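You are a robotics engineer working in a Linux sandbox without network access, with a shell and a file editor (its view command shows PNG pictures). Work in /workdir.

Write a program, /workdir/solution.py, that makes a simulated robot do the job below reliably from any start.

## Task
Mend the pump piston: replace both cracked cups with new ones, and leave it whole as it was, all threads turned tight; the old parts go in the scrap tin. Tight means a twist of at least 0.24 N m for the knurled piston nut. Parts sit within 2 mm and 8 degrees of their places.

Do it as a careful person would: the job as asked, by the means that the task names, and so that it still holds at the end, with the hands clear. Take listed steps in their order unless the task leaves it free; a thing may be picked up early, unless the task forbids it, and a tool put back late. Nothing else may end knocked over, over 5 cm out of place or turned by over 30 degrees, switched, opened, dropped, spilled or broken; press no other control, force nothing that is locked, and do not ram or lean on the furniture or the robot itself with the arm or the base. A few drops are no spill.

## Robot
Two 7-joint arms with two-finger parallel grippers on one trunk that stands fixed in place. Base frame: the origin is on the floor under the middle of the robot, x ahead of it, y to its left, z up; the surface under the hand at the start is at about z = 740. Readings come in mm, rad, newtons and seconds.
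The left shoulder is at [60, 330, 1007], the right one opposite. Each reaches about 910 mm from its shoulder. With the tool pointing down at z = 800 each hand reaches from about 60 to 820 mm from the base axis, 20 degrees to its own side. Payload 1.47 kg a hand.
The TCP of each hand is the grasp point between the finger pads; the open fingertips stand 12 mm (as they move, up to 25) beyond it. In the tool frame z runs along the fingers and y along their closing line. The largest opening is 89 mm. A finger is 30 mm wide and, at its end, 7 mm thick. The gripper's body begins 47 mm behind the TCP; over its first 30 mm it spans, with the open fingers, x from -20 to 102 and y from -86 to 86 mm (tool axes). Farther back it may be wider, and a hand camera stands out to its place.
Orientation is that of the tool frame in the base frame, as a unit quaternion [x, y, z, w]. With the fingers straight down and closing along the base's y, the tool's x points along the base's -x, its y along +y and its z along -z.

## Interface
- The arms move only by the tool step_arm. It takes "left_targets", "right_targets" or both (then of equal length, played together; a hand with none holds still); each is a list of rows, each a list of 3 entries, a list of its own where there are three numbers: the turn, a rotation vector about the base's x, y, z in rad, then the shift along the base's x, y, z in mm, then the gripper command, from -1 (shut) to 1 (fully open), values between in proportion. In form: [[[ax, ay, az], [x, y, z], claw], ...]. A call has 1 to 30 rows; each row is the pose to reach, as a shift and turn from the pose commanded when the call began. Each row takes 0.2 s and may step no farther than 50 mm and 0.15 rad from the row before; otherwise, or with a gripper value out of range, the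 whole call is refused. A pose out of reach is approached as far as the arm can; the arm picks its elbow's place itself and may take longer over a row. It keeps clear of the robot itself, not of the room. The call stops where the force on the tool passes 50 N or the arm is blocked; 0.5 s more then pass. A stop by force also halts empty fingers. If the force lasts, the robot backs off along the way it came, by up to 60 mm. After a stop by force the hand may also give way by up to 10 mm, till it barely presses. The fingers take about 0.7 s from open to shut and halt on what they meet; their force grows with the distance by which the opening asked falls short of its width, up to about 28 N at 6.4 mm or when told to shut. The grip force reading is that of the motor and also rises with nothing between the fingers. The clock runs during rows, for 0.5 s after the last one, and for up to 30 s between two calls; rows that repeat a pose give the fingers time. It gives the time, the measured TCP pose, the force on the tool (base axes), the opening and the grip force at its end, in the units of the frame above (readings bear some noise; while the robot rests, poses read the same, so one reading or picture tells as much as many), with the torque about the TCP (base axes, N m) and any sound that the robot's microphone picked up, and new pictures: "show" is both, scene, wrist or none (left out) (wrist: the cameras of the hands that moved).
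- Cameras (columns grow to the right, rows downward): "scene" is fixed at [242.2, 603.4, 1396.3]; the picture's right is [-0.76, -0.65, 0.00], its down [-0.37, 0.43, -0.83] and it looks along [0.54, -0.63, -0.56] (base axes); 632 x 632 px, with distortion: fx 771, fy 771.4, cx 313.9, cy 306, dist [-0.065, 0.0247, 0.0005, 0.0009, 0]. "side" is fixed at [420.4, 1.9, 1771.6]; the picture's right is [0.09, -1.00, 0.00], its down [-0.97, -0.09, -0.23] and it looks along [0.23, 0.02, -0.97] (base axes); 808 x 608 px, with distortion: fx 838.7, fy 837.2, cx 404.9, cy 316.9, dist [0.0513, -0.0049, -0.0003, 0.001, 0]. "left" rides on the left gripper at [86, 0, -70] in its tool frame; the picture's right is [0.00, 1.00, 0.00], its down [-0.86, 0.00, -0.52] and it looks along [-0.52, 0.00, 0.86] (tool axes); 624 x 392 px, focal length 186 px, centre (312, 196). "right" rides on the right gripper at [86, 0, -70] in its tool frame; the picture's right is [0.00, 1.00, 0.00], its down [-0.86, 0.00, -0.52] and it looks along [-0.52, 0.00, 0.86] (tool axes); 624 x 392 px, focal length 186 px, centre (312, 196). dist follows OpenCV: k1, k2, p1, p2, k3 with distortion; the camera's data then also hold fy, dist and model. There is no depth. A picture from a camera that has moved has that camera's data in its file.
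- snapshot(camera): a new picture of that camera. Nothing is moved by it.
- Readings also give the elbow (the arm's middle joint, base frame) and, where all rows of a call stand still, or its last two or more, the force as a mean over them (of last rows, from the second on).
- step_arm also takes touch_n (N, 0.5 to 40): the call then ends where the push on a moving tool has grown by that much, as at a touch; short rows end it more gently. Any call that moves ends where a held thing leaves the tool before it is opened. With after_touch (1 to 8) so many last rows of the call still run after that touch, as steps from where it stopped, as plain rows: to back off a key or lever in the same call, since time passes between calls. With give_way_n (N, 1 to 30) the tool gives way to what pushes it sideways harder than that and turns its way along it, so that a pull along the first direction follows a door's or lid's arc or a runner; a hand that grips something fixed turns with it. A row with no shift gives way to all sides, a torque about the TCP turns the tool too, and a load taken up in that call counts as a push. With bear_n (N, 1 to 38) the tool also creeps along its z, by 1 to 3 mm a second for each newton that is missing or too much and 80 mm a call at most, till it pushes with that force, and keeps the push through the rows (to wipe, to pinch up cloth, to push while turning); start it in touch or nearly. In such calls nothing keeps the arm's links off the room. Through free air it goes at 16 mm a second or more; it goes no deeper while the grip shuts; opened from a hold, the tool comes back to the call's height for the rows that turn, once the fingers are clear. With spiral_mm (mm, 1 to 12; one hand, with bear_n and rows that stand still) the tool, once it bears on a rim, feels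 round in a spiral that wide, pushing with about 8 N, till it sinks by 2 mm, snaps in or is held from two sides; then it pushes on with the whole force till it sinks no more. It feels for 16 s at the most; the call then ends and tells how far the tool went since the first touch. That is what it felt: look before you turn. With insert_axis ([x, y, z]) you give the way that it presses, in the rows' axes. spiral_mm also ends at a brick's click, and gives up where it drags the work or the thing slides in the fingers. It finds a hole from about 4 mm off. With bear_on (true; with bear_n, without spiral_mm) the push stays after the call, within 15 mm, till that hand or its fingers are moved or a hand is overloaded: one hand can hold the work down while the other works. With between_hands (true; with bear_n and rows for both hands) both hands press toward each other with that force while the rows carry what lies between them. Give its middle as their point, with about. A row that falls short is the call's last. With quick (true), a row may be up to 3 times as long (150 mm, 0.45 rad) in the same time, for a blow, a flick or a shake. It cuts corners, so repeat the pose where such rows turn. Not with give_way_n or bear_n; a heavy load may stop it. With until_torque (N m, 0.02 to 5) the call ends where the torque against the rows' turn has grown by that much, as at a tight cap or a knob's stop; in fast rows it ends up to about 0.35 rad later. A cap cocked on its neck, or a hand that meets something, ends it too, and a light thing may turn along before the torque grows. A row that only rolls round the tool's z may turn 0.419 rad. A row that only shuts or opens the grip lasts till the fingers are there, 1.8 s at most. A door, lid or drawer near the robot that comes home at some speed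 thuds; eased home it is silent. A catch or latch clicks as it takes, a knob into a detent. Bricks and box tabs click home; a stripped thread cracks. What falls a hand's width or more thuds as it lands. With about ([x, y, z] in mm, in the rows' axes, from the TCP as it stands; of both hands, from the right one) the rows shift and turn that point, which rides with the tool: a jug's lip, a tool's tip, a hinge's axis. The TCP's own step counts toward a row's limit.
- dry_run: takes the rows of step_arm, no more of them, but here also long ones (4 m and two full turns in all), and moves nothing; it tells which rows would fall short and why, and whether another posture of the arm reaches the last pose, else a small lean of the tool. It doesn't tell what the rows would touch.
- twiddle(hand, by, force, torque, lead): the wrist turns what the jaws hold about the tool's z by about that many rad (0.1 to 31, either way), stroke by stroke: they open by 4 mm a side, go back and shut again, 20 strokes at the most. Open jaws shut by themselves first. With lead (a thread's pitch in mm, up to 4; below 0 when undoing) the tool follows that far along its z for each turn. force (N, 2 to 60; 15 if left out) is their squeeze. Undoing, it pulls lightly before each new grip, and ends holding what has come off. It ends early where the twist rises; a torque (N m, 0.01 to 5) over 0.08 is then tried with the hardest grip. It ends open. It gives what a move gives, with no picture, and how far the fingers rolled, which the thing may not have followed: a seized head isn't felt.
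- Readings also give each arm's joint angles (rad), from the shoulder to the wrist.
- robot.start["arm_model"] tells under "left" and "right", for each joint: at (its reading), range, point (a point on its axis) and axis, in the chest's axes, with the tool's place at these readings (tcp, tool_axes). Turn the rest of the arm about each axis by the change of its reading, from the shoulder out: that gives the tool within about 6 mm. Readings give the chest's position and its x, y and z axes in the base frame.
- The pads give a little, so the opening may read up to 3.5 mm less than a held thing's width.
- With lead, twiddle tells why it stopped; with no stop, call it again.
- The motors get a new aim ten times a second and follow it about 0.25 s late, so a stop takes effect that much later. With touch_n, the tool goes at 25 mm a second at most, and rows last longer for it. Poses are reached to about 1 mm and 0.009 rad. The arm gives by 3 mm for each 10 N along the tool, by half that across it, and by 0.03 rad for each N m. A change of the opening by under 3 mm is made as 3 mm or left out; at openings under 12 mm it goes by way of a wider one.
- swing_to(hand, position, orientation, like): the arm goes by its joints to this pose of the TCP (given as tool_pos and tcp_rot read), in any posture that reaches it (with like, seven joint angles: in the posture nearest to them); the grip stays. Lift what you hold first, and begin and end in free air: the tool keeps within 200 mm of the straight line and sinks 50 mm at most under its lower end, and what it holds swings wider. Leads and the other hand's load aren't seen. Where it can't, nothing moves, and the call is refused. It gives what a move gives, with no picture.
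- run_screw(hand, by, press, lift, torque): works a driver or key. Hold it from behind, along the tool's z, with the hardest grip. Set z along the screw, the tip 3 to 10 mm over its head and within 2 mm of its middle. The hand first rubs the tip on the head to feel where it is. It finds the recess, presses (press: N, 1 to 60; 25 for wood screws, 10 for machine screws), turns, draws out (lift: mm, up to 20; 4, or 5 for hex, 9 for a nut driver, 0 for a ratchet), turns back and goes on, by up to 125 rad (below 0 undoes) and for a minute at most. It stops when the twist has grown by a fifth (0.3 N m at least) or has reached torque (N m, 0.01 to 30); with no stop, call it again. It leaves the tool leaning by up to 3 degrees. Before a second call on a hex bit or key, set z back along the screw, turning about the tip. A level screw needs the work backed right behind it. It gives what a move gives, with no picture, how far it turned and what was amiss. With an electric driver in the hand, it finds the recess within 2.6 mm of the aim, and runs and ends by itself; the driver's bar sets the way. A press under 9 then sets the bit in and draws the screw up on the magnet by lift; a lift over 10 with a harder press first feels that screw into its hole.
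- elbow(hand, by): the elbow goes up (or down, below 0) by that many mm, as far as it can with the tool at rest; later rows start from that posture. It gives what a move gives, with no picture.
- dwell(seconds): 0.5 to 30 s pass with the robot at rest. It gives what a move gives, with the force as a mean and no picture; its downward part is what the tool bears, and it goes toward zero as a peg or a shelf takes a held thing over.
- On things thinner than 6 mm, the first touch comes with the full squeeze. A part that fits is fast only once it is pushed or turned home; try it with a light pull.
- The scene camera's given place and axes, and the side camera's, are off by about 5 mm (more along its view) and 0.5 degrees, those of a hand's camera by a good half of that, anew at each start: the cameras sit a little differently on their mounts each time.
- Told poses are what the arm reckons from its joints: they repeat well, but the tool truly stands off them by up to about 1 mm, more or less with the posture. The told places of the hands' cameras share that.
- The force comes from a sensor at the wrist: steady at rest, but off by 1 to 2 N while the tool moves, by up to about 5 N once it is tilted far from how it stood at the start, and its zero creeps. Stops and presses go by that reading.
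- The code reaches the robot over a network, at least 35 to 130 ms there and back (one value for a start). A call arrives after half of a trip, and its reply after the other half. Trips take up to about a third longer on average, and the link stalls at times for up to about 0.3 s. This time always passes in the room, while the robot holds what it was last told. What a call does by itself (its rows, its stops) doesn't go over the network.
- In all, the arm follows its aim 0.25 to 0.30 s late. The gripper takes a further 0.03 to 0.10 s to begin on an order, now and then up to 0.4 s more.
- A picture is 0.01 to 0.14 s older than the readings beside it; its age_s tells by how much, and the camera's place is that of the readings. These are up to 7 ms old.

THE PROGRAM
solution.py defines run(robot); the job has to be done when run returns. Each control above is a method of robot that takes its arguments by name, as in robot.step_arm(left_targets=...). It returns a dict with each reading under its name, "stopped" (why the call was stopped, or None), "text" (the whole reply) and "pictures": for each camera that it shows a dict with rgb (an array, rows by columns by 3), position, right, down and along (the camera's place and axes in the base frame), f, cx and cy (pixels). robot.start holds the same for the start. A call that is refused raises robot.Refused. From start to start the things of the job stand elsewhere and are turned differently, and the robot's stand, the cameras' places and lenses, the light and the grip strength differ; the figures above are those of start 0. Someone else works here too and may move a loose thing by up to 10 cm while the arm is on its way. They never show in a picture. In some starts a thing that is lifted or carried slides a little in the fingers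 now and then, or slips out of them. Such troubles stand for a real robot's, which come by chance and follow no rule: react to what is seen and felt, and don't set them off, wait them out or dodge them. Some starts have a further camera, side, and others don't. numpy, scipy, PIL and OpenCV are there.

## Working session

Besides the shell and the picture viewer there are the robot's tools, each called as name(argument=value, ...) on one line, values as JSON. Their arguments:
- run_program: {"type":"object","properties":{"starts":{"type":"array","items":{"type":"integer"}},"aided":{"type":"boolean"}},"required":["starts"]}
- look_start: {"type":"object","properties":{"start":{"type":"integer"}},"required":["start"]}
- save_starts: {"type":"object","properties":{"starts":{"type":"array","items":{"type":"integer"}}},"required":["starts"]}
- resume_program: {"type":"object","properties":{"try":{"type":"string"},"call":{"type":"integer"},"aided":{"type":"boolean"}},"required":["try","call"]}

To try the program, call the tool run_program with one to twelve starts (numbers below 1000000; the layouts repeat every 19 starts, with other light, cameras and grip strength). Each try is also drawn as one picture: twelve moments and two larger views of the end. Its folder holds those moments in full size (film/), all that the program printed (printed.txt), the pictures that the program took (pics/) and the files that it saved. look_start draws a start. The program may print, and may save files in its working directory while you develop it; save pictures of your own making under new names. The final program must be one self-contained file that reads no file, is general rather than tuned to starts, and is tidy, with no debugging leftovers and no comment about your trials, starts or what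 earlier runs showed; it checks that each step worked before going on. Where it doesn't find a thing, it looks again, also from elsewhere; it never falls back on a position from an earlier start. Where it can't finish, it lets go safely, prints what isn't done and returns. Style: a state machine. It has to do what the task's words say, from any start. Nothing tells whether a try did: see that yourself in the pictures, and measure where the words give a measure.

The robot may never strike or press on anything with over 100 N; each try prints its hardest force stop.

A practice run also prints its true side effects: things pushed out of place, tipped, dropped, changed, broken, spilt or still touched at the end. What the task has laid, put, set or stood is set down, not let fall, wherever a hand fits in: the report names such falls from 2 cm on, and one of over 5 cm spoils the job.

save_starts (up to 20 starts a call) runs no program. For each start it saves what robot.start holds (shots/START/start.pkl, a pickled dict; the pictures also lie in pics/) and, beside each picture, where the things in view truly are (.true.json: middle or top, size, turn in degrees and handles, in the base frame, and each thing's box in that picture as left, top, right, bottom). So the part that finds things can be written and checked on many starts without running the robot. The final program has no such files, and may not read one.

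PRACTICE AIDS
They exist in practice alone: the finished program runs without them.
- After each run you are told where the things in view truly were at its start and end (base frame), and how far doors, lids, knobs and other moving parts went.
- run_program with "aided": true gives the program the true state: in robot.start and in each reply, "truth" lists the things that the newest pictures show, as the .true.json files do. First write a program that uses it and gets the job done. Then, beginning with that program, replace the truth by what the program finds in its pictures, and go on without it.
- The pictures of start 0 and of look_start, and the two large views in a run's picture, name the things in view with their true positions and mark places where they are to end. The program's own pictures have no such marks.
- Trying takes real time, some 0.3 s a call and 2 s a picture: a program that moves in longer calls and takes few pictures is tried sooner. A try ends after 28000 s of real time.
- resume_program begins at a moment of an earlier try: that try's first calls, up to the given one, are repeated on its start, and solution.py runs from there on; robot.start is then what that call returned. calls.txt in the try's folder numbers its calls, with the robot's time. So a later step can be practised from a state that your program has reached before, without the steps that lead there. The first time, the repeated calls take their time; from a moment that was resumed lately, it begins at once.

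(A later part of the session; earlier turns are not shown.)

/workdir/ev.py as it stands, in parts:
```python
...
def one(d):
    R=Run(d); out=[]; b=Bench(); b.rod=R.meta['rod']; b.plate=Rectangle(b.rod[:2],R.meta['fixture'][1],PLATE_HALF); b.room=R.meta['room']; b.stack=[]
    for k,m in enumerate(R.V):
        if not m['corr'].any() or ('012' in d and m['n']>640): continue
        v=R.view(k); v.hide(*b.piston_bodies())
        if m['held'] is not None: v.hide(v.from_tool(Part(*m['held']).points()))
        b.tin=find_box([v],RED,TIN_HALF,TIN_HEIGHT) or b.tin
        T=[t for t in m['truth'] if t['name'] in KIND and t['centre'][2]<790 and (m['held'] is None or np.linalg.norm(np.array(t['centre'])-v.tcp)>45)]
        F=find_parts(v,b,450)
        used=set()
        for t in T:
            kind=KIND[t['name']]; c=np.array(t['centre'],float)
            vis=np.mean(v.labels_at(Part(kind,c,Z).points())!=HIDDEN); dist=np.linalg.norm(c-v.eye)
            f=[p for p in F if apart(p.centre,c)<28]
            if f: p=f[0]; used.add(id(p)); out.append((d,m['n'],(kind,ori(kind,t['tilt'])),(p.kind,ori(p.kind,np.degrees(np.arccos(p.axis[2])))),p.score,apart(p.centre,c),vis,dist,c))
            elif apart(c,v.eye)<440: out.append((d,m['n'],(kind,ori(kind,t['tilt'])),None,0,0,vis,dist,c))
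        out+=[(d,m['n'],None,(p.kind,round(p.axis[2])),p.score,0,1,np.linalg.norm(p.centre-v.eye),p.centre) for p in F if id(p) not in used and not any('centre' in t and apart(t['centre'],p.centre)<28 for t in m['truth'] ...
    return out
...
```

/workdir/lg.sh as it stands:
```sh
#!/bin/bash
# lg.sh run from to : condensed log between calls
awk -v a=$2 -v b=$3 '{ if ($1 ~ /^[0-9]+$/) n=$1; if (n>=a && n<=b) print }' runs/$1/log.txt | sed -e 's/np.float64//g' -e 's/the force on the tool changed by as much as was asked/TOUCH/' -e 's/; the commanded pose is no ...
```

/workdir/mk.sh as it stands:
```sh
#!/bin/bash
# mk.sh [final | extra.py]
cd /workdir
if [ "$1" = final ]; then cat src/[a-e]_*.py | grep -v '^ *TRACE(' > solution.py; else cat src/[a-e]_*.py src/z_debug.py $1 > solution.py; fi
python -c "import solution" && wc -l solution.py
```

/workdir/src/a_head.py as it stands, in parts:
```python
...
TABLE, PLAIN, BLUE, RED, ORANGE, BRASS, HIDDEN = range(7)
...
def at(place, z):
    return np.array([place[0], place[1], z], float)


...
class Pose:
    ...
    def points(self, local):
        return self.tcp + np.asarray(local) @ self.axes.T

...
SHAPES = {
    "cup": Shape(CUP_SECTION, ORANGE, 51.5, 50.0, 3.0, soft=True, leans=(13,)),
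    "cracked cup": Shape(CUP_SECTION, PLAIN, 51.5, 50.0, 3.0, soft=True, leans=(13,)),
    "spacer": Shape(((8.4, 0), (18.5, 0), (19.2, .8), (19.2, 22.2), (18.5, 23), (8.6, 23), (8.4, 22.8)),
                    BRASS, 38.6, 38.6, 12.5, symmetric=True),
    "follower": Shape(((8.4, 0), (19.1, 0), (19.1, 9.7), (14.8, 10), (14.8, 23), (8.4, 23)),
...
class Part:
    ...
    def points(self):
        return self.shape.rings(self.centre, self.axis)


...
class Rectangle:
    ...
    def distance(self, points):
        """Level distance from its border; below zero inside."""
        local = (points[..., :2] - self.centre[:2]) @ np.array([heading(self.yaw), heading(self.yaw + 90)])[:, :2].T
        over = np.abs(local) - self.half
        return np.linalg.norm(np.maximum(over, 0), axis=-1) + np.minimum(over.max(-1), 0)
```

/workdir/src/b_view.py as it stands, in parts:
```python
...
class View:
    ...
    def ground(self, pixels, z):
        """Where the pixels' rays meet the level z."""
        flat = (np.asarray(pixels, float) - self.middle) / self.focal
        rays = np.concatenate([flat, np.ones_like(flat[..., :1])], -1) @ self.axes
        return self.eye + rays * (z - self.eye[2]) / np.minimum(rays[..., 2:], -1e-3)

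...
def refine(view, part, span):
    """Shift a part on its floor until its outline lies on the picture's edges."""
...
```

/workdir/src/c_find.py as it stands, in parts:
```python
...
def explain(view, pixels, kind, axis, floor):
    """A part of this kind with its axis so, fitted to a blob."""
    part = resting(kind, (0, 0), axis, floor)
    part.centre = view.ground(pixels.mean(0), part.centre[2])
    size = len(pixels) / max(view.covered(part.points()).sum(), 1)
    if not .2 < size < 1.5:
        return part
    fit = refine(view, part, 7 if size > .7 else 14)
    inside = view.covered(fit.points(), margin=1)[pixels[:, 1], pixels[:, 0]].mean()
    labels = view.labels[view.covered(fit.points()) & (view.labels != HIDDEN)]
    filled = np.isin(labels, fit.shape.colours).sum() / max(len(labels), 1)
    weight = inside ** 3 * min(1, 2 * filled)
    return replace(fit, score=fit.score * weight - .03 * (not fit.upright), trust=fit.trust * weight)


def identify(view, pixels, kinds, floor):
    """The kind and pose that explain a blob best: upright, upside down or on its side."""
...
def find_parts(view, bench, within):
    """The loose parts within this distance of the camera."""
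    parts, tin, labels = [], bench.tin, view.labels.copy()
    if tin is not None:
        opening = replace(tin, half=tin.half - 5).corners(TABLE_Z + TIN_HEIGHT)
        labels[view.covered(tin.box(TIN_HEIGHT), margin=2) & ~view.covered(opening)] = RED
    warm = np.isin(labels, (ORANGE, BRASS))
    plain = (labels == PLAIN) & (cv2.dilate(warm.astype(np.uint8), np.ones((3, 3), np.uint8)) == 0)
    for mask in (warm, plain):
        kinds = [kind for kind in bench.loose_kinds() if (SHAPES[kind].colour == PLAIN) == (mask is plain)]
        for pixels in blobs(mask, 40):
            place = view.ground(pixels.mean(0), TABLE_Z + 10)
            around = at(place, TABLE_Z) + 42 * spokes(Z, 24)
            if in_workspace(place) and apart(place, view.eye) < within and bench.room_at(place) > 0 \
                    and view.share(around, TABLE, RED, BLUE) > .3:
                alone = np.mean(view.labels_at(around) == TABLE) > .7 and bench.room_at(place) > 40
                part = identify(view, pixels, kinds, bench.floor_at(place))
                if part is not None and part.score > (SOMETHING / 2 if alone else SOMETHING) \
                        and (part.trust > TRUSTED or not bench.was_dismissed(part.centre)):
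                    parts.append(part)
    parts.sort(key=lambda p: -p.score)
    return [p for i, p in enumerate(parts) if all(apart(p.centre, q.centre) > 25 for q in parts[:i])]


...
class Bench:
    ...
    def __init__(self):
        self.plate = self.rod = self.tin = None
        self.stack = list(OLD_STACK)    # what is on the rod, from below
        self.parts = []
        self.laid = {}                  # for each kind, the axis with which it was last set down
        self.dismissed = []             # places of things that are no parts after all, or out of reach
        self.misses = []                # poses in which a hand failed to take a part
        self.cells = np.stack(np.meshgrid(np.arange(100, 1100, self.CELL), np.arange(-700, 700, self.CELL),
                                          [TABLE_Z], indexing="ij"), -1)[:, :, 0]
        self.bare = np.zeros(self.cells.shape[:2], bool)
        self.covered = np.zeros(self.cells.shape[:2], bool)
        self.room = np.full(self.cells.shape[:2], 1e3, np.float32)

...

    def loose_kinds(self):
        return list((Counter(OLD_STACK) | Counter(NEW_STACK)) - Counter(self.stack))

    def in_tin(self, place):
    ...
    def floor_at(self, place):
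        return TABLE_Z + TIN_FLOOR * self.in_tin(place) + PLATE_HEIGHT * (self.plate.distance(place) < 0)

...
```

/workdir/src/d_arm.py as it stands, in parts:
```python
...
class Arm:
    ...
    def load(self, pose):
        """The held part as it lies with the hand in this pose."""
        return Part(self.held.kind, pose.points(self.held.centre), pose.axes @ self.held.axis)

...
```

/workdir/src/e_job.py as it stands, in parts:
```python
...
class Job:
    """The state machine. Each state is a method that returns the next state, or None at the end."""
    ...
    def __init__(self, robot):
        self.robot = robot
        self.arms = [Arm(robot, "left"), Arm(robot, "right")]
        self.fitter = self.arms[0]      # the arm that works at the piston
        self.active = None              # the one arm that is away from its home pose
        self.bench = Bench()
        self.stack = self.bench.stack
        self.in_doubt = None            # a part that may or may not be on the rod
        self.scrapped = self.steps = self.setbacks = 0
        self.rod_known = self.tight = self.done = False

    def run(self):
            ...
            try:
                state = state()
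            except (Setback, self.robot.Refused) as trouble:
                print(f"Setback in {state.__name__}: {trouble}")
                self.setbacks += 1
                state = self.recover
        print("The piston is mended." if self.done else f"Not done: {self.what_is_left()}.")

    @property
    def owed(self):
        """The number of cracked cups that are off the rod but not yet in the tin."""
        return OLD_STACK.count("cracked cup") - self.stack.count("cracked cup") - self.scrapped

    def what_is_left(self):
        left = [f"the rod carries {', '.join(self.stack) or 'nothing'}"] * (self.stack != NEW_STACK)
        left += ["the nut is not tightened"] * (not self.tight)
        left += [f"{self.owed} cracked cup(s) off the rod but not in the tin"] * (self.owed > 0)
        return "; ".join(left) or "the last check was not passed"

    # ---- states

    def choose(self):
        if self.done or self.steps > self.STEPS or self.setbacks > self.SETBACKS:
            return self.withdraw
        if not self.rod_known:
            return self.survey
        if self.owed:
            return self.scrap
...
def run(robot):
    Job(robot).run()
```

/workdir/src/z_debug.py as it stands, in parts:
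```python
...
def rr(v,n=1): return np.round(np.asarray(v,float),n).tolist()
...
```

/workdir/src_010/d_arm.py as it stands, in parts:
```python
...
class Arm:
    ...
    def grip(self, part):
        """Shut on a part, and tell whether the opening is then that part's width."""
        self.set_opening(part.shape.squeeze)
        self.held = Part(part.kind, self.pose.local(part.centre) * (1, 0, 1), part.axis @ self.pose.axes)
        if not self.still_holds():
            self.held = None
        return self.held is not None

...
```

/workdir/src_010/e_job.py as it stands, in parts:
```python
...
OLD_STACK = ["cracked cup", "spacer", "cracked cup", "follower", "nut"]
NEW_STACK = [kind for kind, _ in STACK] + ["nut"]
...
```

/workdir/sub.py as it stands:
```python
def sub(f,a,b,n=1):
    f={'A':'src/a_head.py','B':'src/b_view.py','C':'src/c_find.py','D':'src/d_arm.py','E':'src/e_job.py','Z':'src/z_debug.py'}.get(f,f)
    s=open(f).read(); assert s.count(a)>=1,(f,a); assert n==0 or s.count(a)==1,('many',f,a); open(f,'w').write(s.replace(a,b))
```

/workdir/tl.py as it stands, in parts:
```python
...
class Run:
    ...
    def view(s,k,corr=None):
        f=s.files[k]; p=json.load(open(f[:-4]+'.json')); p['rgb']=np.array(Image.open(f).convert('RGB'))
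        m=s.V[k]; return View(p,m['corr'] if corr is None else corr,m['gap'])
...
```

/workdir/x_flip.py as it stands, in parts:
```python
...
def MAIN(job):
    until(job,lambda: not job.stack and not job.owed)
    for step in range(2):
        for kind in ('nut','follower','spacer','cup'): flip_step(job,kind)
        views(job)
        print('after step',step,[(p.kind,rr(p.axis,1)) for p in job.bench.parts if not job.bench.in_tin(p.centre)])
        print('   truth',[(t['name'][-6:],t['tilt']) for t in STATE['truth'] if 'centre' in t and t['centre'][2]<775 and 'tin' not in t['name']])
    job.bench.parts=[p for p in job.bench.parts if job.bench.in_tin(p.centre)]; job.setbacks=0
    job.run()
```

View /workdir/m2.png

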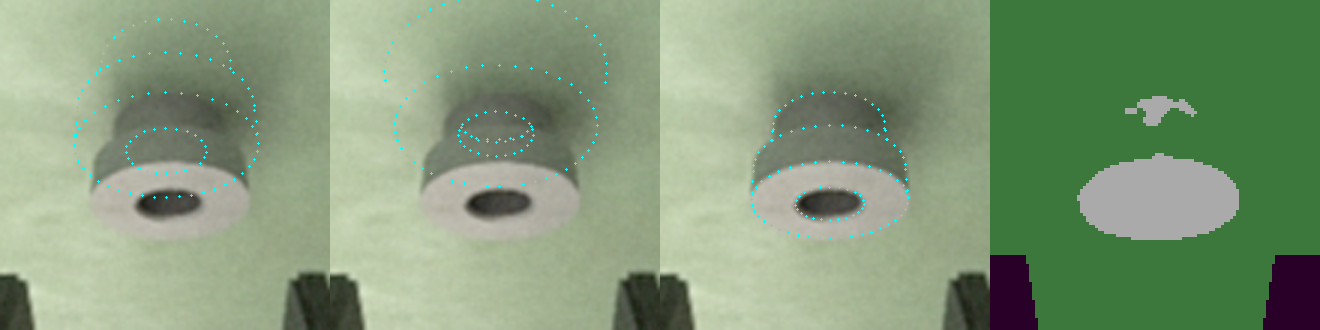

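```bash
cd /workdir && cat > ed7.py <<'EOF'
from sub import sub
sub('C','''    fit = refine(view, part, 7 if size > .7 else 14)
''','''    if size < .7:       # the sides mirror the table, so the blob may be the top alone
        level = (part.centre[2] + part.points()[:, 2].max()) / 2
        part.centre = at(view.ground(pixels.mean(0), level), part.centre[2])
    fit = refine(view, part, 14 if size < .7 else 7)
''')
sub('C','''        kinds = [kind for kind in bench.loose_kinds() if (SHAPES[kind].colour == PLAIN) == (mask is plain)]
''','')
sub('C','''                part = identify(view, pixels, kinds, bench.floor_at(place))
''','''                kinds = [kind for kind in bench.kinds_at(place) if (SHAPES[kind].colour == PLAIN) == (mask is plain)]
                part = identify(view, pixels, kinds, bench.floor_at(place))
''')
sub('C','''    def loose_kinds(self):
        return list((Counter(OLD_STACK) | Counter(NEW_STACK)) - Counter(self.stack))
''','''    @property
    def owed(self):
        """The number of cracked cups that are off the rod but not yet in the tin."""
        return OLD_STACK.count("cracked cup") - self.stack.count("cracked cup") - self.scrapped

    def kinds_at(self, place):
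        """The kinds of part that may be lying at this place."""
        loose = (Counter(OLD_STACK) | Counter(NEW_STACK)) - Counter(self.stack)
        if self.tin is not None and self.tin.distance(place) > 40 and self.stack != NEW_STACK:
            loose["cracked cup"] = self.owed
        return list(+loose)
''')
sub('C','''        self.parts = []
        self.laid''','''        self.scrapped = 0               # cracked cups seen to lie in the tin
        self.parts = []
        self.laid''')
sub('E','''    @property
    def owed(self):
        """The number of cracked cups that are off the rod but not yet in the tin."""
        return OLD_STACK.count("cracked cup") - self.stack.count("cracked cup") - self.scrapped

''','')
sub('E','self.scrapped = self.steps = self.setbacks = 0','self.steps = self.setbacks = 0')
sub('E','self.scrapped','self.bench.scrapped',0)
sub('E','self.owed','self.bench.owed',0)
sub('Z',"s.owed","s.bench.owed")
sub('x_flip.py','job.owed','job.bench.owed')
sub('ev.py','b.stack=[]','b.stack=[]; b.scrapped=0')
EOF
python ed7.py; ./mk.sh; grep -n 'bench.scrapped\|bench.owed' src/e_job.py
```

```text
1550 solution.py
35:        left += [f"{self.bench.owed} cracked cup(s) off the rod but not in the tin"] * (self.bench.owed > 0)
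45:        if self.bench.owed:
171:            return inside[0] if len(inside) > self.bench.scrapped else self.likeliest(outside, "cracked cup")
176:            self.bench.scrapped += 1
204:                        self.bench.scrapped += 1
292:        if len(inside) < self.bench.scrapped and any(p.kind == "cracked cup" and p.score > SURE for p in outside):
293:            self.bench.scrapped -= 1
294:        self.done = not self.bench.owed
```

run_program(starts=[20,22,23,24,25,26,34,35])

```text
start 20: the program ran to its end; ended at 681 s after 403 calls; force stops 0; side effects: none; picture: runs/016_start20/film.png
truly, at the start (base frame, mm): new cup middle [704.0, 320.0, 747.0], turned -51.0 degrees; piston spacer middle [650.0, -10.0, 830.0], turned -90.0 degrees; new cup middle [753.0, 186.0, 747.0], turned 132.0 degrees; piston follower middle [650.0, -10.0, 857.0], turned -90.0 degrees; knurled piston nut middle [650.0, -10.0, 876.0], turned -90.0 degrees; cracked cup middle [650.0, -10.0, 822.0], turned -90.0 degrees; cracked cup middle [650.0, -10.0, 849.0], turned -90.0 degrees; scrap top [730.0, -240.0, 744.0], turned -90.0 degrees
truly, at the end (base frame, mm): new cup middle [649.0, -10.0, 849.0], turned 25.0 degrees; piston spacer middle [650.0, -9.0, 830.0], turned -85.0 degrees; new cup middle [650.0, -9.0, 822.0], turned 82.0 degrees; piston follower middle [650.0, -10.0, 857.0], turned -89.0 degrees; knurled piston nut middle [650.0, -10.0, 876.0], turned 118.0 degrees; cracked cup middle [731.0, -281.0, 751.0], turned -163.0 degrees; cracked cup middle [730.0, -203.0, 751.0], turned -166.0 degrees; scrap top [730.0, -240.0, 744.0], turned -90.0 degrees
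  call 254 ['heard: thud']
[call 254] Setback in park: the cup slipped out of the left hand
  call 285 ['heard: thud']
[call 285] Setback in fit: the cup slipped out of the right hand
The nut bears a twist of 0.41 N m.
The piston is mended.
fitter right rod [649.4, -10.1] calls 403 looks 67 steps 61 clock 681.0

start 22: the program ran to its end; ended at 669 s after 388 calls; force stops 0; side effects: none; picture: runs/016_start22/film.png
truly, at the start (base frame, mm): new cup middle [738.0, -37.0, 747.0], turned 8.0 degrees; piston spacer middle [650.0, 40.0, 830.0], turned -90.0 degrees; new cup middle [603.0, 187.0, 747.0], turned 66.0 degrees; piston follower middle [650.0, 40.0, 857.0], turned -90.0 degrees; knurled piston nut middle [650.0, 40.0, 876.0], turned -90.0 degrees; cracked cup middle [650.0, 40.0, 822.0], turned -90.0 degrees; cracked cup middle [650.0, 40.0, 849.0], turned -90.0 degrees; scrap top [730.0, -190.0, 744.0], turned -90.0 degrees; scrap tin middle [730.0, -190.0, 755.0], turned -90.0 degrees
truly, at the end (base frame, mm): new cup middle [650.0, 40.0, 849.0], turned 28.0 degrees; piston spacer middle [650.0, 41.0, 830.0], turned -95.0 degrees; new cup middle [650.0, 40.0, 822.0], turned 35.0 degrees; piston follower middle [649.0, 40.0, 857.0], turned -94.0 degrees; knurled piston nut middle [650.0, 40.0, 876.0], turned 167.0 degrees; cracked cup middle [730.0, -152.0, 751.0], turned 6.0 degrees; cracked cup middle [730.0, -229.0, 751.0], turned 165.0 degrees; scrap top [730.0, -190.0, 744.0], turned -90.0 degrees
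The nut bears a twist of 0.42 N m.
The piston is mended.
fitter left rod [650.0, 40.8] calls 388 looks 62 steps 58 clock 669.5

start 23: the program ran to its end; ended at 571 s after 357 calls; force stops 0; side effects: none; picture: runs/016_start23/film.png
truly, at the start (base frame, mm): new cup middle [532.0, -3.0, 747.0], turned 63.0 degrees; piston spacer middle [650.0, -10.0, 830.0], turned -90.0 degrees; new cup middle [750.0, 133.0, 747.0], turned 100.0 degrees; piston follower middle [650.0, -10.0, 857.0], turned -90.0 degrees; knurled piston nut middle [650.0, -10.0, 876.0], turned -90.0 degrees; cracked cup middle [650.0, -10.0, 822.0], turned -90.0 degrees; cracked cup middle [650.0, -10.0, 849.0], turned -90.0 degrees; scrap top [730.0, -240.0, 744.0], turned -90.0 degrees
truly, at the end (base frame, mm): new cup middle [650.0, -10.0, 822.0], turned 57.0 degrees; piston spacer middle [650.0, -9.0, 830.0], turned -85.0 degrees; new cup middle [650.0, -10.0, 849.0], turned 55.0 degrees; piston follower middle [650.0, -9.0, 857.0], turned -86.0 degrees; knurled piston nut middle [650.0, -10.0, 876.0], turned 123.0 degrees; cracked cup middle [729.0, -280.0, 751.0], turned -164.0 degrees; cracked cup middle [730.0, -202.0, 751.0], turned -166.0 degrees; scrap top [730.0, -240.0, 744.0], turned -90.0 degrees
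[call 108] Setback in lift_off: the follower sticks on the rod
The nut bears a twist of 0.48 N m.
The piston is mended.
fitter right rod [649.9, -9.8] calls 357 looks 56 steps 54 clock 571.2

start 24: the program ran to its end; ended at 614 s after 325 calls; force stops 0; side effects: none; picture: runs/016_start24/film.png
truly, at the start (base frame, mm): new cup middle [713.0, -174.0, 747.0], turned -175.0 degrees; piston spacer middle [600.0, -110.0, 830.0], turned -90.0 degrees; new cup middle [509.0, 58.0, 747.0], turned 154.0 degrees; piston follower middle [600.0, -110.0, 857.0], turned -90.0 degrees; knurled piston nut middle [600.0, -110.0, 876.0], turned -90.0 degrees; cracked cup middle [600.0, -110.0, 822.0], turned -90.0 degrees; cracked cup middle [600.0, -110.0, 849.0], turned -90.0 degrees; scrap top [680.0, -340.0, 744.0], turned -90.0 degrees; scrap tin middle [680.0, -340.0, 755.0], turned -90.0 degrees
truly, at the end (base frame, mm): new cup middle [599.0, -110.0, 849.0], turned 33.0 degrees; piston spacer middle [601.0, -110.0, 830.0], turned -90.0 degrees; new cup middle [600.0, -110.0, 822.0], turned 127.0 degrees; piston follower middle [600.0, -110.0, 857.0], turned -90.0 degrees; knurled piston nut middle [600.0, -110.0, 876.0], turned 100.0 degrees; cracked cup middle [681.0, -303.0, 751.0], turned -162.0 degrees; cracked cup middle [680.0, -382.0, 751.0], turned -169.0 degrees; scrap top [680.0, -340.0, 744.0], turned -90.0 degrees; scrap tin middle [680.0, -340.0, 755.0], turned -90.0 degrees
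The nut bears a twist of 0.47 N m.
The piston is mended.
fitter right rod [599.9, -110.3] calls 325 looks 48 steps 45 clock 614.4

start 25: the program ran to its end; ended at 611 s after 367 calls; force stops 0; side effects: none; picture: runs/016_start25/film.png
truly, at the start (base frame, mm): new cup middle [579.0, 146.0, 747.0], turned -3.0 degrees; piston spacer middle [650.0, -10.0, 830.0], turned -90.0 degrees; new cup middle [708.0, 118.0, 747.0], turned 109.0 degrees; piston follower middle [650.0, -10.0, 857.0], turned -90.0 degrees; knurled piston nut middle [650.0, -10.0, 876.0], turned -90.0 degrees; cracked cup middle [650.0, -10.0, 822.0], turned -90.0 degrees; cracked cup middle [650.0, -10.0, 849.0], turned -90.0 degrees; scrap top [730.0, -240.0, 744.0], turned -90.0 degrees
truly, at the end (base frame, mm): new cup middle [650.0, -10.0, 822.0], turned -32.0 degrees; piston spacer middle [650.0, -10.0, 830.0], turned -83.0 degrees; new cup middle [650.0, -10.0, 849.0], turned -13.0 degrees; piston follower middle [650.0, -10.0, 857.0], turned -91.0 degrees; knurled piston nut middle [650.0, -10.0, 876.0], turned 120.0 degrees; cracked cup middle [731.0, -281.0, 751.0], turned -164.0 degrees; cracked cup middle [730.0, -204.0, 751.0], turned -167.0 degrees; scrap top [730.0, -240.0, 744.0], turned -90.0 degrees
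The nut bears a twist of 0.39 N m.
The piston is mended.
fitter right rod [649.4, -9.9] calls 367 looks 56 steps 51 clock 610.6

start 26: the program ran to its end; ended at 791 s after 512 calls; force stops 0; side effects: none; picture: runs/016_start26/film.png
truly, at the start (base frame, mm): new cup middle [658.0, 126.0, 747.0], turned -124.0 degrees; piston spacer middle [650.0, -10.0, 830.0], turned -90.0 degrees; new cup middle [716.0, 256.0, 747.0], turned -46.0 degrees; piston follower middle [650.0, -10.0, 857.0], turned -90.0 degrees; knurled piston nut middle [650.0, -10.0, 876.0], turned -90.0 degrees; cracked cup middle [650.0, -10.0, 822.0], turned -90.0 degrees; cracked cup middle [650.0, -10.0, 849.0], turned -90.0 degrees; scrap top [730.0, -240.0, 744.0], turned -90.0 degrees
truly, at the end (base frame, mm): new cup middle [650.0, -10.0, 822.0], turned 143.0 degrees; piston spacer middle [650.0, -10.0, 830.0], turned -84.0 degrees; new cup middle [530.0, -151.0, 747.0], turned -49.0 degrees; piston follower middle [521.0, 61.0, 751.0], turned -68.0 degrees; knurled piston nut middle [502.0, -41.0, 747.0], turned 152.0 degrees; cracked cup middle [730.0, -202.0, 751.0], turned -166.0 degrees; cracked cup middle [731.0, -280.0, 751.0], turned -164.0 degrees; scrap top [730.0, -240.0, 744.0], turned -90.0 degrees
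[call 192] Setback in park: the cup slipped out of the left hand
[call 279] Setback in fit: the cup slipped out of the right hand
  call 280 ['heard: thud']
[call 326] Setback in fit: the right arm fell short of its goal
[call 346] Setback in fit: the right arm fell short of its goal
[call 366] Setback in fit: the right arm fell short of its goal
[call 386] Setback in fit: the right arm fell short of its goal
[call 406] Setback in fit: the right arm fell short of its goal
[call 426] Setback in fit: the right arm fell short of its goal
[call 446] Setback in fit: the right arm fell short of its goal
[call 466] Setback in fit: the right arm fell short of its goal
[call 486] Setback in fit: the right arm fell short of its goal
[call 504] Setback in fit: the cup slipped out of the right hand
[call 509] Setback in recover: the right arm fell short of its goal
Not done: the rod carries cup, spacer, cup; the nut is not tightened.
fitter right rod [649.5, -9.8] calls 512 looks 109 steps 109 clock 791.0

start 34: the program ran to its end; ended at 578 s after 347 calls; force stops 0; side effects: none; picture: runs/016_start34/film.png
truly, at the start (base frame, mm): new cup middle [418.0, 50.0, 747.0], turned -93.0 degrees; piston spacer middle [600.0, -110.0, 830.0], turned -90.0 degrees; new cup middle [755.0, -124.0, 747.0], turned -58.0 degrees; piston follower middle [600.0, -110.0, 857.0], turned -90.0 degrees; knurled piston nut middle [600.0, -110.0, 876.0], turned -90.0 degrees; cracked cup middle [600.0, -110.0, 822.0], turned -90.0 degrees; cracked cup middle [600.0, -110.0, 849.0], turned -90.0 degrees; scrap top [680.0, -340.0, 744.0], turned -90.0 degrees
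truly, at the end (base frame, mm): new cup middle [600.0, -110.0, 822.0], turned -127.0 degrees; piston spacer middle [600.0, -110.0, 830.0], turned -91.0 degrees; new cup middle [601.0, -110.0, 849.0], turned 58.0 degrees; piston follower middle [600.0, -109.0, 857.0], turned -92.0 degrees; knurled piston nut middle [600.0, -110.0, 876.0], turned 125.0 degrees; cracked cup middle [681.0, -303.0, 751.0], turned -160.0 degrees; cracked cup middle [680.0, -381.0, 751.0], turned -168.0 degrees; scrap top [680.0, -340.0, 744.0], turned -90.0 degrees; scrap tin middle [680.0, -340.0, 755.0], turned -90.0 degrees
The nut bears a twist of 0.45 N m.
The piston is mended.
fitter right rod [599.4, -109.7] calls 347 looks 52 steps 48 clock 578.4

start 35: the program ran to its end; ended at 753 s after 453 calls; force stops 0; side effects: none; picture: runs/016_start35/film.png
truly, at the start (base frame, mm): new cup middle [545.0, -29.0, 747.0], turned -26.0 degrees; piston spacer middle [650.0, -60.0, 830.0], turned -90.0 degrees; new cup middle [715.0, 218.0, 747.0], turned -107.0 degrees; piston follower middle [650.0, -60.0, 857.0], turned -90.0 degrees; knurled piston nut middle [650.0, -60.0, 876.0], turned -90.0 degrees; cracked cup middle [650.0, -60.0, 822.0], turned -90.0 degrees; cracked cup middle [650.0, -60.0, 849.0], turned -90.0 degrees; scrap top [748.0, 32.0, 744.0], turned -73.0 degrees
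truly, at the end (base frame, mm): new cup middle [545.0, -29.0, 747.0], turned -26.0 degrees; piston spacer middle [441.0, -81.0, 751.0], turned -69.0 degrees; new cup middle [715.0, 218.0, 747.0], turned -107.0 degrees; piston follower middle [562.0, -159.0, 751.0], turned -110.0 degrees; knurled piston nut middle [520.0, -141.0, 747.0], turned 140.0 degrees; cracked cup middle [540.0, 79.0, 747.0], turned -60.0 degrees; cracked cup middle [737.0, 66.0, 751.0], turned -125.0 degrees; scrap top [748.0, 32.0, 744.0], turned -73.0 degrees
  call 110 ['heard: thud']
[call 110] Setback in park: the follower slipped out of the right hand
[call 230] Setback in put_in_tin: the left arm fell short of its goal
[call 269] Setback in put_in_tin: the left arm fell short of its goal
[call 291] Setback in put_in_tin: the left arm fell short of its goal
[call 296] Setback in park: the cracked cup slipped out of the left hand
[call 312] Setback in put_in_tin: the left arm fell short of its goal
[call 334] Setback in put_in_tin: the left arm fell short of its goal
[call 356] Setback in put_in_tin: the left arm fell short of its goal
[call 378] Setback in put_in_tin: the left arm fell short of its goal
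[call 400] Setback in put_in_tin: the left arm fell short of its goal
  call 403 ['heard: thud']
[call 403] Setback in park: the cracked cup slipped out of the left hand
[call 419] Setback in put_in_tin: the left arm fell short of its goal
[call 441] Setback in put_in_tin: the left arm fell short of its goal
Not done: the rod carries nothing; the nut is not tightened; 1 cracked cup(s) off the rod but not in the tin.
fitter right rod [649.1, -58.6] calls 453 looks 84 steps 91 clock 753.4
```

```bash
cd /workdir; ./lg.sh 016_start26 308 330 | grep -v BENCH | cut -c1-330; echo; ./lg.sh 016_start35 218 232 | grep -v BENCH | cut -c1-330; echo;  ./lg.sh 016_start23 100 112 | grep -v BENCH | cut -c1-250
```

```text
 308 t=495.6 l step n15 d=[0, 0, -44] w=0.00 p=[499.9, -155, 772.2] F=[0.7, -0.7, 0.1] Tz=0.02 g=46.7/10.3 j7=0.72 el=1100 {touch_n: 3} stopped in row 15 (left hand): TOUCH; the commanded pose now lies on the rows line, as far along as t 
 309 t=496.7 l step n1 d=[0, 0, 0] w=0.00 p=[499.9, -154.9, 772.1] F=[0.4, -0.5, -0.6] Tz=0.01 g=64.4/0.1 j7=0.72 el=1100   
 310 t=498.1 l step n4 d=[0, 0, 40] w=0.01 p=[499.2, -154.7, 811.5] F=[0.3, -0.1, -1] Tz=-0.03 g=64.4/0 j7=0.69 el=1128   
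 311 look left 
== fetch [cup, spacer] owed 0 doubt None
 312 t=501 l step n4 d=[0, 0, 123.8] w=0.00 p=[499.2, -154.2, 935.7] F=[0.6, -1, -1.5] Tz=0.05 g=64.4/0.1 j7=0.57 el=1192   
 313 t=503.4 l step n8 d=[0, 0, 0] w=0.96 p=[499.7, -155.1, 936.3] F=[1.3, -0.1, -0.8] Tz=0 g=64.4/0.1 j7=0.30 el=1182   
 314 t=507.6 l step n18 d=[-190, 485.1, 64] w=2.32 p=[309.1, 330.2, 999.7] F=[0.6, -1, -0.6] Tz=0 g=64.4/0 j7=-1.83 el=1142   
 315 t=510.6 r step n8 d=[176.2, 177.7, -64] w=0.40 p=[486.2, -152, 935.1] F=[0.8, -0.3, 0.8] Tz=-0.01 g=65.5/0 j7=-2.60 el=1300   
 316 t=511.4 r step n1 d=[0, 0, 0] w=0.00 p=[486.2, -151.9, 935.1] F=[0.7, -0.5, 0.7] Tz=-0.01 g=65.5/0.1 j7=-2.60 el=1300   
 317 look right 
 318 t=514.3 r step n6 d=[0, 0, -134.7] w=0.00 p=[486.8, -152.4, 801.5] F=[0.8, -0.4, 1] Tz=0 g=65.5/0 j7=-2.31 el=1269   
 319 look right 
  PICK cup [484.4, -152.5, 747.5] [0, 0, 1] 0.85 
 320 t=515.6 r step n1 d=[-2, -0.3, -6] w=0.00 p=[485, -152.2, 794.8] F=[0.8, -0.6, 0.8] Tz=0 g=65.5/0 j7=-2.29 el=1266   
 321 t=517.6 r step n7 d=[0, 0, -30] w=0.00 p=[485.1, -151.9, 765.4] F=[0.7, -0.3, 1.1] Tz=0 g=65.5/0 j7=-2.18 el=1250 {touch_n: 6}  
 322 t=518.8 r step n1 d=[0, 0, 0] w=0.00 p=[485, -152.2, 765.8] F=[1.4, -0.7, 1.8] Tz=0 g=48.1/7.6 j7=-2.18 el=1250   
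 323 t=519.9 r step n2 d=[0, 0, 30] w=0.00 p=[484.4, -152.2, 795.4] F=[0.9, -0.5, 0.7] Tz=-0.01 g=48.1/8 j7=-2.24 el=1263   
== fit [cup, spacer] owed 0 doubt None
 324 t=521.3 r step n4 d=[0, 0, 140.7] w=0.00 p=[484.5, -152.9, 936.2] F=[0.9, -0.7, 0.4] Tz=-0.01 g=48.1/7.8 j7=-2.62 el=1300   
 325 t=524 r step n6 d=[165.1, 142.7, 0] w=0.07 p=[643.6, -14.7, 936.7] F=[0.5, -0.3, 0.6] Tz=-0.01 g=48.1/7.7 j7=-2.01 el=1104   [right hand out of reach, approached as far as the arm can: row 6 (row 6: joint 1 at its end (1 is at the shoulder); short by 8 mm and 0 rad)]
 326 t=525.6 r step n1 d=[5.9, 4.9, -0.7] w=0.00 p=[643.6, -14.2, 935.6] F=[0.6, -0.2, 0.4] Tz=-0.01 g=48.1/7.7 j7=-2.00 el=1104   [right hand out of reach, approached as far as the arm can: row 1 (row 1: joint 1 at its end (1 is at the shoulder); short by 7 mm and 0 rad)]
!! SETBACK the right arm fell short of its goal
== recover [cup, spacer] owed 0 doubt cup
== lift_off [cup, spacer] owed 0 doubt cup
 327 t=526.6 r step n2 d=[0, 0, 0.4] w=0.00 p=[643.8, -14.5, 935.4] F=[0.6, -0.7, 0.6] Tz=-0.01 g=48.1/7.6 j7=-2.00 el=1104   
 328 look right (held, cup, [643.7, -14.2, 918.2], )
== park [cup, spacer] owed 0 doubt cup
 329 t=528.9 r step n6 d=[-103.6, -125.8, 0] w=0.05 p=[539.6, -140.6, 935.6] F=[0.8, -0.3, 0.6] Tz=-0.02 g=48.1/7.7 j7=-1.89 el=1120   
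 330 look right (held, cup, [540, -140, 918.2], )

 218 t=341.1 l step n1 d=[0, 0, 0] w=0.00 p=[538, 80.8, 935.5] F=[0.6, 0.3, 1.2] Tz=-0.03 g=67.3/0.1 j7=-2.19 el=1291   
 219 look left 
 220 t=343.8 l step n6 d=[0, 0, -130.9] w=0.00 p=[537.9, 80.7, 804.5] F=[0.5, 0.6, 1.5] Tz=-0.03 g=67.3/0 j7=-1.73 el=1240   
 221 look left 
  PICK cracked cup [543, 80.6, 747.5] [0, 0, 1] 0.73 
 222 t=347.6 l step n9 d=[1.9, -0.2, -36] w=0.00 p=[539.9, 80.2, 768.8] F=[0.4, 0.1, 1.2] Tz=-0.02 g=67.3/0.1 j7=-1.62 el=1214 {touch_n: 6}  
 223 t=349 l step n1 d=[0, 0, 0] w=0.00 p=[539.8, 80.1, 769.3] F=[0.3, 0.1, 2.6] Tz=-0.01 g=48.7/10.1 j7=-1.62 el=1214   
 224 t=350 l step n2 d=[0, 0, 30] w=0.00 p=[539.7, 80.8, 798.7] F=[0.6, 0.5, 1.1] Tz=-0.04 g=48.7/9.9 j7=-1.68 el=1228   
== put_in_tin [] owed 1 doubt None
 225 t=351.5 l step n4 d=[0, 0, 136.9] w=0.00 p=[539.5, 81.2, 935.4] F=[0.5, 0.7, 1.2] Tz=-0.04 g=48.7/9.2 j7=-2.01 el=1274   
 226 t=352.6 l step n3 d=[0, 0, 0] w=0.35 p=[539.7, 79.8, 935.6] F=[0.6, -0.6, 0.2] Tz=-0.01 g=48.7/9.7 j7=-2.19 el=1235   
 227 t=357.6 l step n22 d=[63, -16.1, 0] w=2.83 p=[603.2, 64.5, 935.1] F=[0.4, -0.2, 0.1] Tz=-0.01 g=48.7/9.8 j7=0.52 el=1214   
 228 t=362 l step n19 d=[54.4, -13.9, 0] w=2.44 p=[657.4, 50, 936.5] F=[0.2, -0.2, 0.1] Tz=-0.02 g=48.4/9.4 j7=2.94 el=1156   
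 229 t=363.2 l step n4 d=[94.1, -44, 0] w=0.35 p=[737.1, 12.8, 936] F=[0.7, 0.6, 0.7] Tz=-0.04 g=48.4/9.2 j7=2.94 el=1081   [left hand out of reach, approached as far as the arm can: row 3 (row 3: joint 1 at its end (1 is at the shoulder); short by 15 mm and 0.052 rad)]
 230 t=363.9 l step n2 d=[14.6, -6.4, 0] w=0.05 p=[741.4, 11.1, 935.3] F=[0.7, 0.7, 0.8] Tz=-0.05 g=48.4/9.6 j7=2.93 el=1080   [left hand out of reach, approached as far as the arm can: row 1 (row 1: joint 1 at its end (1 is at the shoulder); short by 12 mm and 0.035 rad)]
!! SETBACK the left arm fell short of its goal
== recover [] owed 1 doubt None
== park [] owed 1 doubt None
 231 t=365.3 l step n3 d=[-83.8, 39.2, 0.7] w=0.32 p=[657, 50.6, 936.8] F=[0.1, -0.7, 0.2] Tz=-0.01 g=48.4/8.8 j7=3.06 el=1111   
 232 t=370.2 l step n22 d=[-64.6, 15.9, 0] w=2.83 p=[593.6, 67.2, 936.3] F=[0.3, -0.1, -0.2] Tz=-0.01 g=48.4/9.6 j7=0.43 el=1096   

 100 t=162.9 r step n2 d=[0, 0, -16.3] w=0.00 p=[649.6, -10.1, 919] F=[0.1, -0.1, 0.1] Tz=0.01 g=49.6/0.1 j7=-2.64 el=1164   
 101 t=163.9 r step n1 d=[0, 0, 0] w=0.00 p=[649.7, -10.1, 920.4] F=[0, 0.1, 0.1] Tz=0 g=65.6/0 j7=-2.64 el=1165   
 102 look right 
  ROD follower 106 ((107.2), (0.9616930179053073)) 
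 103 t=165.2 r step n1 d=[0, 0, 0] w=0.00 p=[649.6, -10.1, 920.2] F=[-0.1, 0.1, 0.3] Tz=0 g=45.6/0 j7=-2.64 el=1164   
 104 t=166.2 r step n1 d=[0, 0, -24.5] w=0.00 p=[650.3, -10.4, 895.6] F=[-0.1, -0.2, 0] Tz=0.01 g=45.6/0.1 j7=-2.65 el=1161   
 105 t=167.7 r step n4 d=[0, 0, -12] w=0.00 p=[650.3, -10.2, 883] F=[0.2, -0.2, 0.2] Tz=0.01 g=45.6/0.2 j7=-2.65 el=1159 {touch_n: 8}  
 106 t=168.9 r step n1 d=[0, 0, 0] w=0.00 p=[650.2, -10.2, 883.2] F=[0.1, -0.2, 0.1] Tz=0.01 g=29.2/28.2 j7=-2.65 el=1159   
== lift_off [cracked cup, spacer, cracked cup] owed 0 doubt follower
 107 t=170.9 r step n9 d=[0, 0, 43.7] w=0.00 p=[649.6, -10, 904.7] F=[0.7, -0.1, -0.3] Tz=-0.18 g=11.2/27.9 j7=-2.64 el=1163 {touch_n: 14} stopped in row 6 (right hand): the held thing left the tool 
 108 t=172.1 r step n1 d=[0, 0, 0] w=0.00 p=[649.6, -10, 904.7] F=[0.1, 0, -0.1] Tz=0 g=43.2/0.1 j7=-2.64 el=1164   
!! SETBACK the follower sticks on the rod
== recover [cracked cup, spacer, cracked cup, follower] owed 0 doubt None
 109 t=173.3 r step n3 d=[0, 0, 31.3] w=0.00 p=[649.7, -9.7, 936.9] F=[0, 0.1, -0.1] Tz=0 g=43.2/0.1 j7=-2.62 el=1167   
 110 look right 
== strip [cracked cup, spacer, cracked cup, follower] owed 0 doubt None
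 111 t=174.6 r step n2 d=[0.3, 0.2, -16.3] w=0.01 p=[649.3, -9.9, 919.9] F=[0, -0.3, 0.4] Tz=0.01 g=43.2/0.1 j7=-2.63 el=1167   
 112 t=175.7 r step n1 d=[0, 0, 0] w=0.00 p=[649.3, -9.9, 919.8] F=[-0.2, -0.1, 0.1] Tz=0.01 g=66/0.2 j7=-2.63 el=1167   
```

```bash
cd /workdir && python - <<'EOF'
import pickle,numpy as np
s=pickle.load(open('shots/0/start.pkl','rb'))
for h in ('left','right'):
    print(h); 
    for k,v in s['arm_model'][h].items(): print('  ',k,np.round(np.array(v,float),3).tolist())
EOF
sed -n 322,328p runs/016_start26/calls.txt | cut -c1-300; grep -c 'at its end' runs/01[0-6]*/log.txt | grep -v ':0'; grep -h -o 'row [0-9]*: [^;]*;' runs/01[0-6]*/log.txt | sed 's/row [0-9]*: //' | sort | uniq -c; ls *.py
```

```text
left
   at [0.632, -0.235, -0.179, 1.978, -0.042, 1.395, -2.678]
   range [[-3.054, 3.054], [-2.025, 2.059], [-3.054, 3.054], [-0.052, 3.159], [-3.054, 3.054], [-1.658, 3.107], [-3.054, 3.054]]
   point [[60.0, 330.0, 0.0], [60.0, 330.0, 0.0], [5.0, 370.3, 285.0], [51.0, 348.1, 297.0], [366.1, 193.9, 313.2], [366.1, 193.9, 313.2], [433.9, 159.8, 216.2]]
   axis [[0.0, 0.0, -1.0], [0.59, 0.807, 0.0], [0.188, -0.137, -0.972], [0.441, 0.896, -0.042], [-0.88, 0.441, 0.175], [0.448, 0.894, -0.001], [0.001, 0.0, 1.0]]
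   slides [0.0, 0.0, 0.0, 0.0, 0.0, 0.0, 0.0]
   tcp [433.8, 159.8, 66.4]
   tool_axes [[-1.0, 0.001, 0.001], [0.001, 1.0, -0.0], [-0.001, -0.0, -1.0]]
right
   at [0.953, -0.344, -0.287, 1.976, -0.095, 1.498, -2.454]
   range [[-3.054, 3.054], [-2.025, 2.059], [-3.054, 3.054], [-0.052, 3.159], [-3.054, 3.054], [-1.658, 3.107], [-3.054, 3.054]]
   point [[60.0, -330.0, 0.0], [60.0, -330.0, 0.0], [2.7, -410.6, 275.8], [42.2, -380.6, 292.8], [315.0, -165.6, 344.4], [315.0, -165.6, 344.4], [373.5, -117.3, 247.3]]
   axis [[0.0, 0.0, 1.0], [-0.815, 0.58, 0.0], [-0.196, -0.275, 0.941], [-0.627, 0.773, 0.096], [0.77, 0.634, -0.074], [-0.636, 0.772, 0.001], [-0.002, -0.0, -1.0]]
   slides [0.0, 0.0, 0.0, 0.0, 0.0, 0.0, 0.0]
   tcp [373.3, -117.4, 97.5]
   tool_axes [[-1.0, -0.001, 0.002], [-0.001, 1.0, -0.0], [-0.002, -0.0, -1.0]]
322 518.8 s step_arm
323 519.9 s step_arm
324 521.3 s step_arm
325 524.0 s step_arm
326 525.6 s step_arm
327 526.6 s step_arm
328 526.7 s snapshot
runs/016_start26/log.txt:20
runs/016_start35/log.txt:20
     40 joint 1 at its end (1 is at the shoulder);
      7 the arm is stretched;
an.py
base.py
c1.py
ds.py
ed1.py
ed2.py
ed3.py
ed4.py
ed5.py
ed6.py
ed7.py
ev.py
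ft.py
g1.py
g2.py
g3.py
g4.py
gh.py
h1.py
holds.py
lay.py
mont.py
solution.py
sub.py
summ.py
t1.py
t10.py
t11.py
t12.py
t13.py
t14.py
t15.py
t2.py
t3.py
t4.py
t5.py
t6.py
t7.py
t8.py
t9.py
tile.py
tl.py
unp.py
vis0.py
x_flip.py
x_meas.py
x_tq.py
```

```bash
cd /workdir && cat > ed8.py <<'EOF'
from sub import sub
sub('Z',"j7={r[h+'_joint angles'][6]:.2f} el","J={rr(r[h+'_joint angles'])} el")
sub('D','''        return self.held is not None and self.gap > self.opening + 1.5''','''        return self.held is not None and self.gap > max(self.opening + 1.5, self.grip.width - 8)''')
EOF
python ed8.py; cat > x_post.py <<'EOF'

Job.SETBACKS=2
def MAIN(job):
    job.run()
EOF
./mk.sh x_post.py
```

```text
1554 solution.py
```

run_program(starts=[35,26])

```text
start 35: the program ran to its end; ended at 564 s after 339 calls; force stops 0; side effects: none; picture: runs/017_start35/film.png
truly, at the start (base frame, mm): new cup middle [545.0, -29.0, 747.0], turned -26.0 degrees; piston spacer middle [650.0, -60.0, 830.0], turned -90.0 degrees; new cup middle [715.0, 218.0, 747.0], turned -107.0 degrees; piston follower middle [650.0, -60.0, 857.0], turned -90.0 degrees; knurled piston nut middle [650.0, -60.0, 876.0], turned -90.0 degrees; cracked cup middle [650.0, -60.0, 822.0], turned -90.0 degrees; cracked cup middle [650.0, -60.0, 849.0], turned -90.0 degrees; scrap top [748.0, 32.0, 744.0], turned -73.0 degrees
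truly, at the end (base frame, mm): new cup middle [545.0, -29.0, 747.0], turned -26.0 degrees; piston spacer middle [441.0, -40.0, 751.0], turned -65.0 degrees; new cup middle [715.0, 218.0, 747.0], turned -107.0 degrees; piston follower middle [581.0, -222.0, 751.0], turned -92.0 degrees; knurled piston nut middle [501.0, -121.0, 747.0], turned 149.0 degrees; cracked cup middle [737.0, 70.0, 766.0], turned 28.0 degrees; cracked cup middle [736.0, 67.0, 751.0], turned -120.0 degrees; scrap top [748.0, 32.0, 744.0], turned -73.0 degrees
[call 176] Setback in park: the spacer slipped out of the right hand
[call 332] Setback in scrap: the cracked cup is not to be seen
[call 336] Setback in scrap: the left arm fell short of its goal
Not done: the rod carries nothing; the nut is not tightened; 1 cracked cup(s) off the rod but not in the tin.
fitter right rod [648.8, -58.8] calls 339 looks 74 steps 50 clock 563.8

start 26: the program ran to its end; ended at 621 s after 367 calls; force stops 0; side effects: none; picture: runs/017_start26/film.png
truly, at the start (base frame, mm): new cup middle [658.0, 126.0, 747.0], turned -124.0 degrees; piston spacer middle [650.0, -10.0, 830.0], turned -90.0 degrees; new cup middle [716.0, 256.0, 747.0], turned -46.0 degrees; piston follower middle [650.0, -10.0, 857.0], turned -90.0 degrees; knurled piston nut middle [650.0, -10.0, 876.0], turned -90.0 degrees; cracked cup middle [650.0, -10.0, 822.0], turned -90.0 degrees; cracked cup middle [650.0, -10.0, 849.0], turned -90.0 degrees; scrap top [730.0, -240.0, 744.0], turned -90.0 degrees
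truly, at the end (base frame, mm): new cup middle [650.0, -10.0, 822.0], turned 90.0 degrees; piston spacer middle [650.0, -10.0, 830.0], turned -85.0 degrees; new cup middle [650.0, -10.0, 849.0], turned -81.0 degrees; piston follower middle [650.0, -10.0, 857.0], turned -90.0 degrees; knurled piston nut middle [650.0, -10.0, 876.0], turned 125.0 degrees; cracked cup middle [731.0, -202.0, 751.0], turned -166.0 degrees; cracked cup middle [732.0, -280.0, 751.0], turned -163.0 degrees; scrap top [730.0, -240.0, 744.0], turned -90.0 degrees
The nut bears a twist of 0.42 N m.
The piston is mended.
fitter right rod [649.5, -9.7] calls 367 looks 60 steps 55 clock 621.4
```

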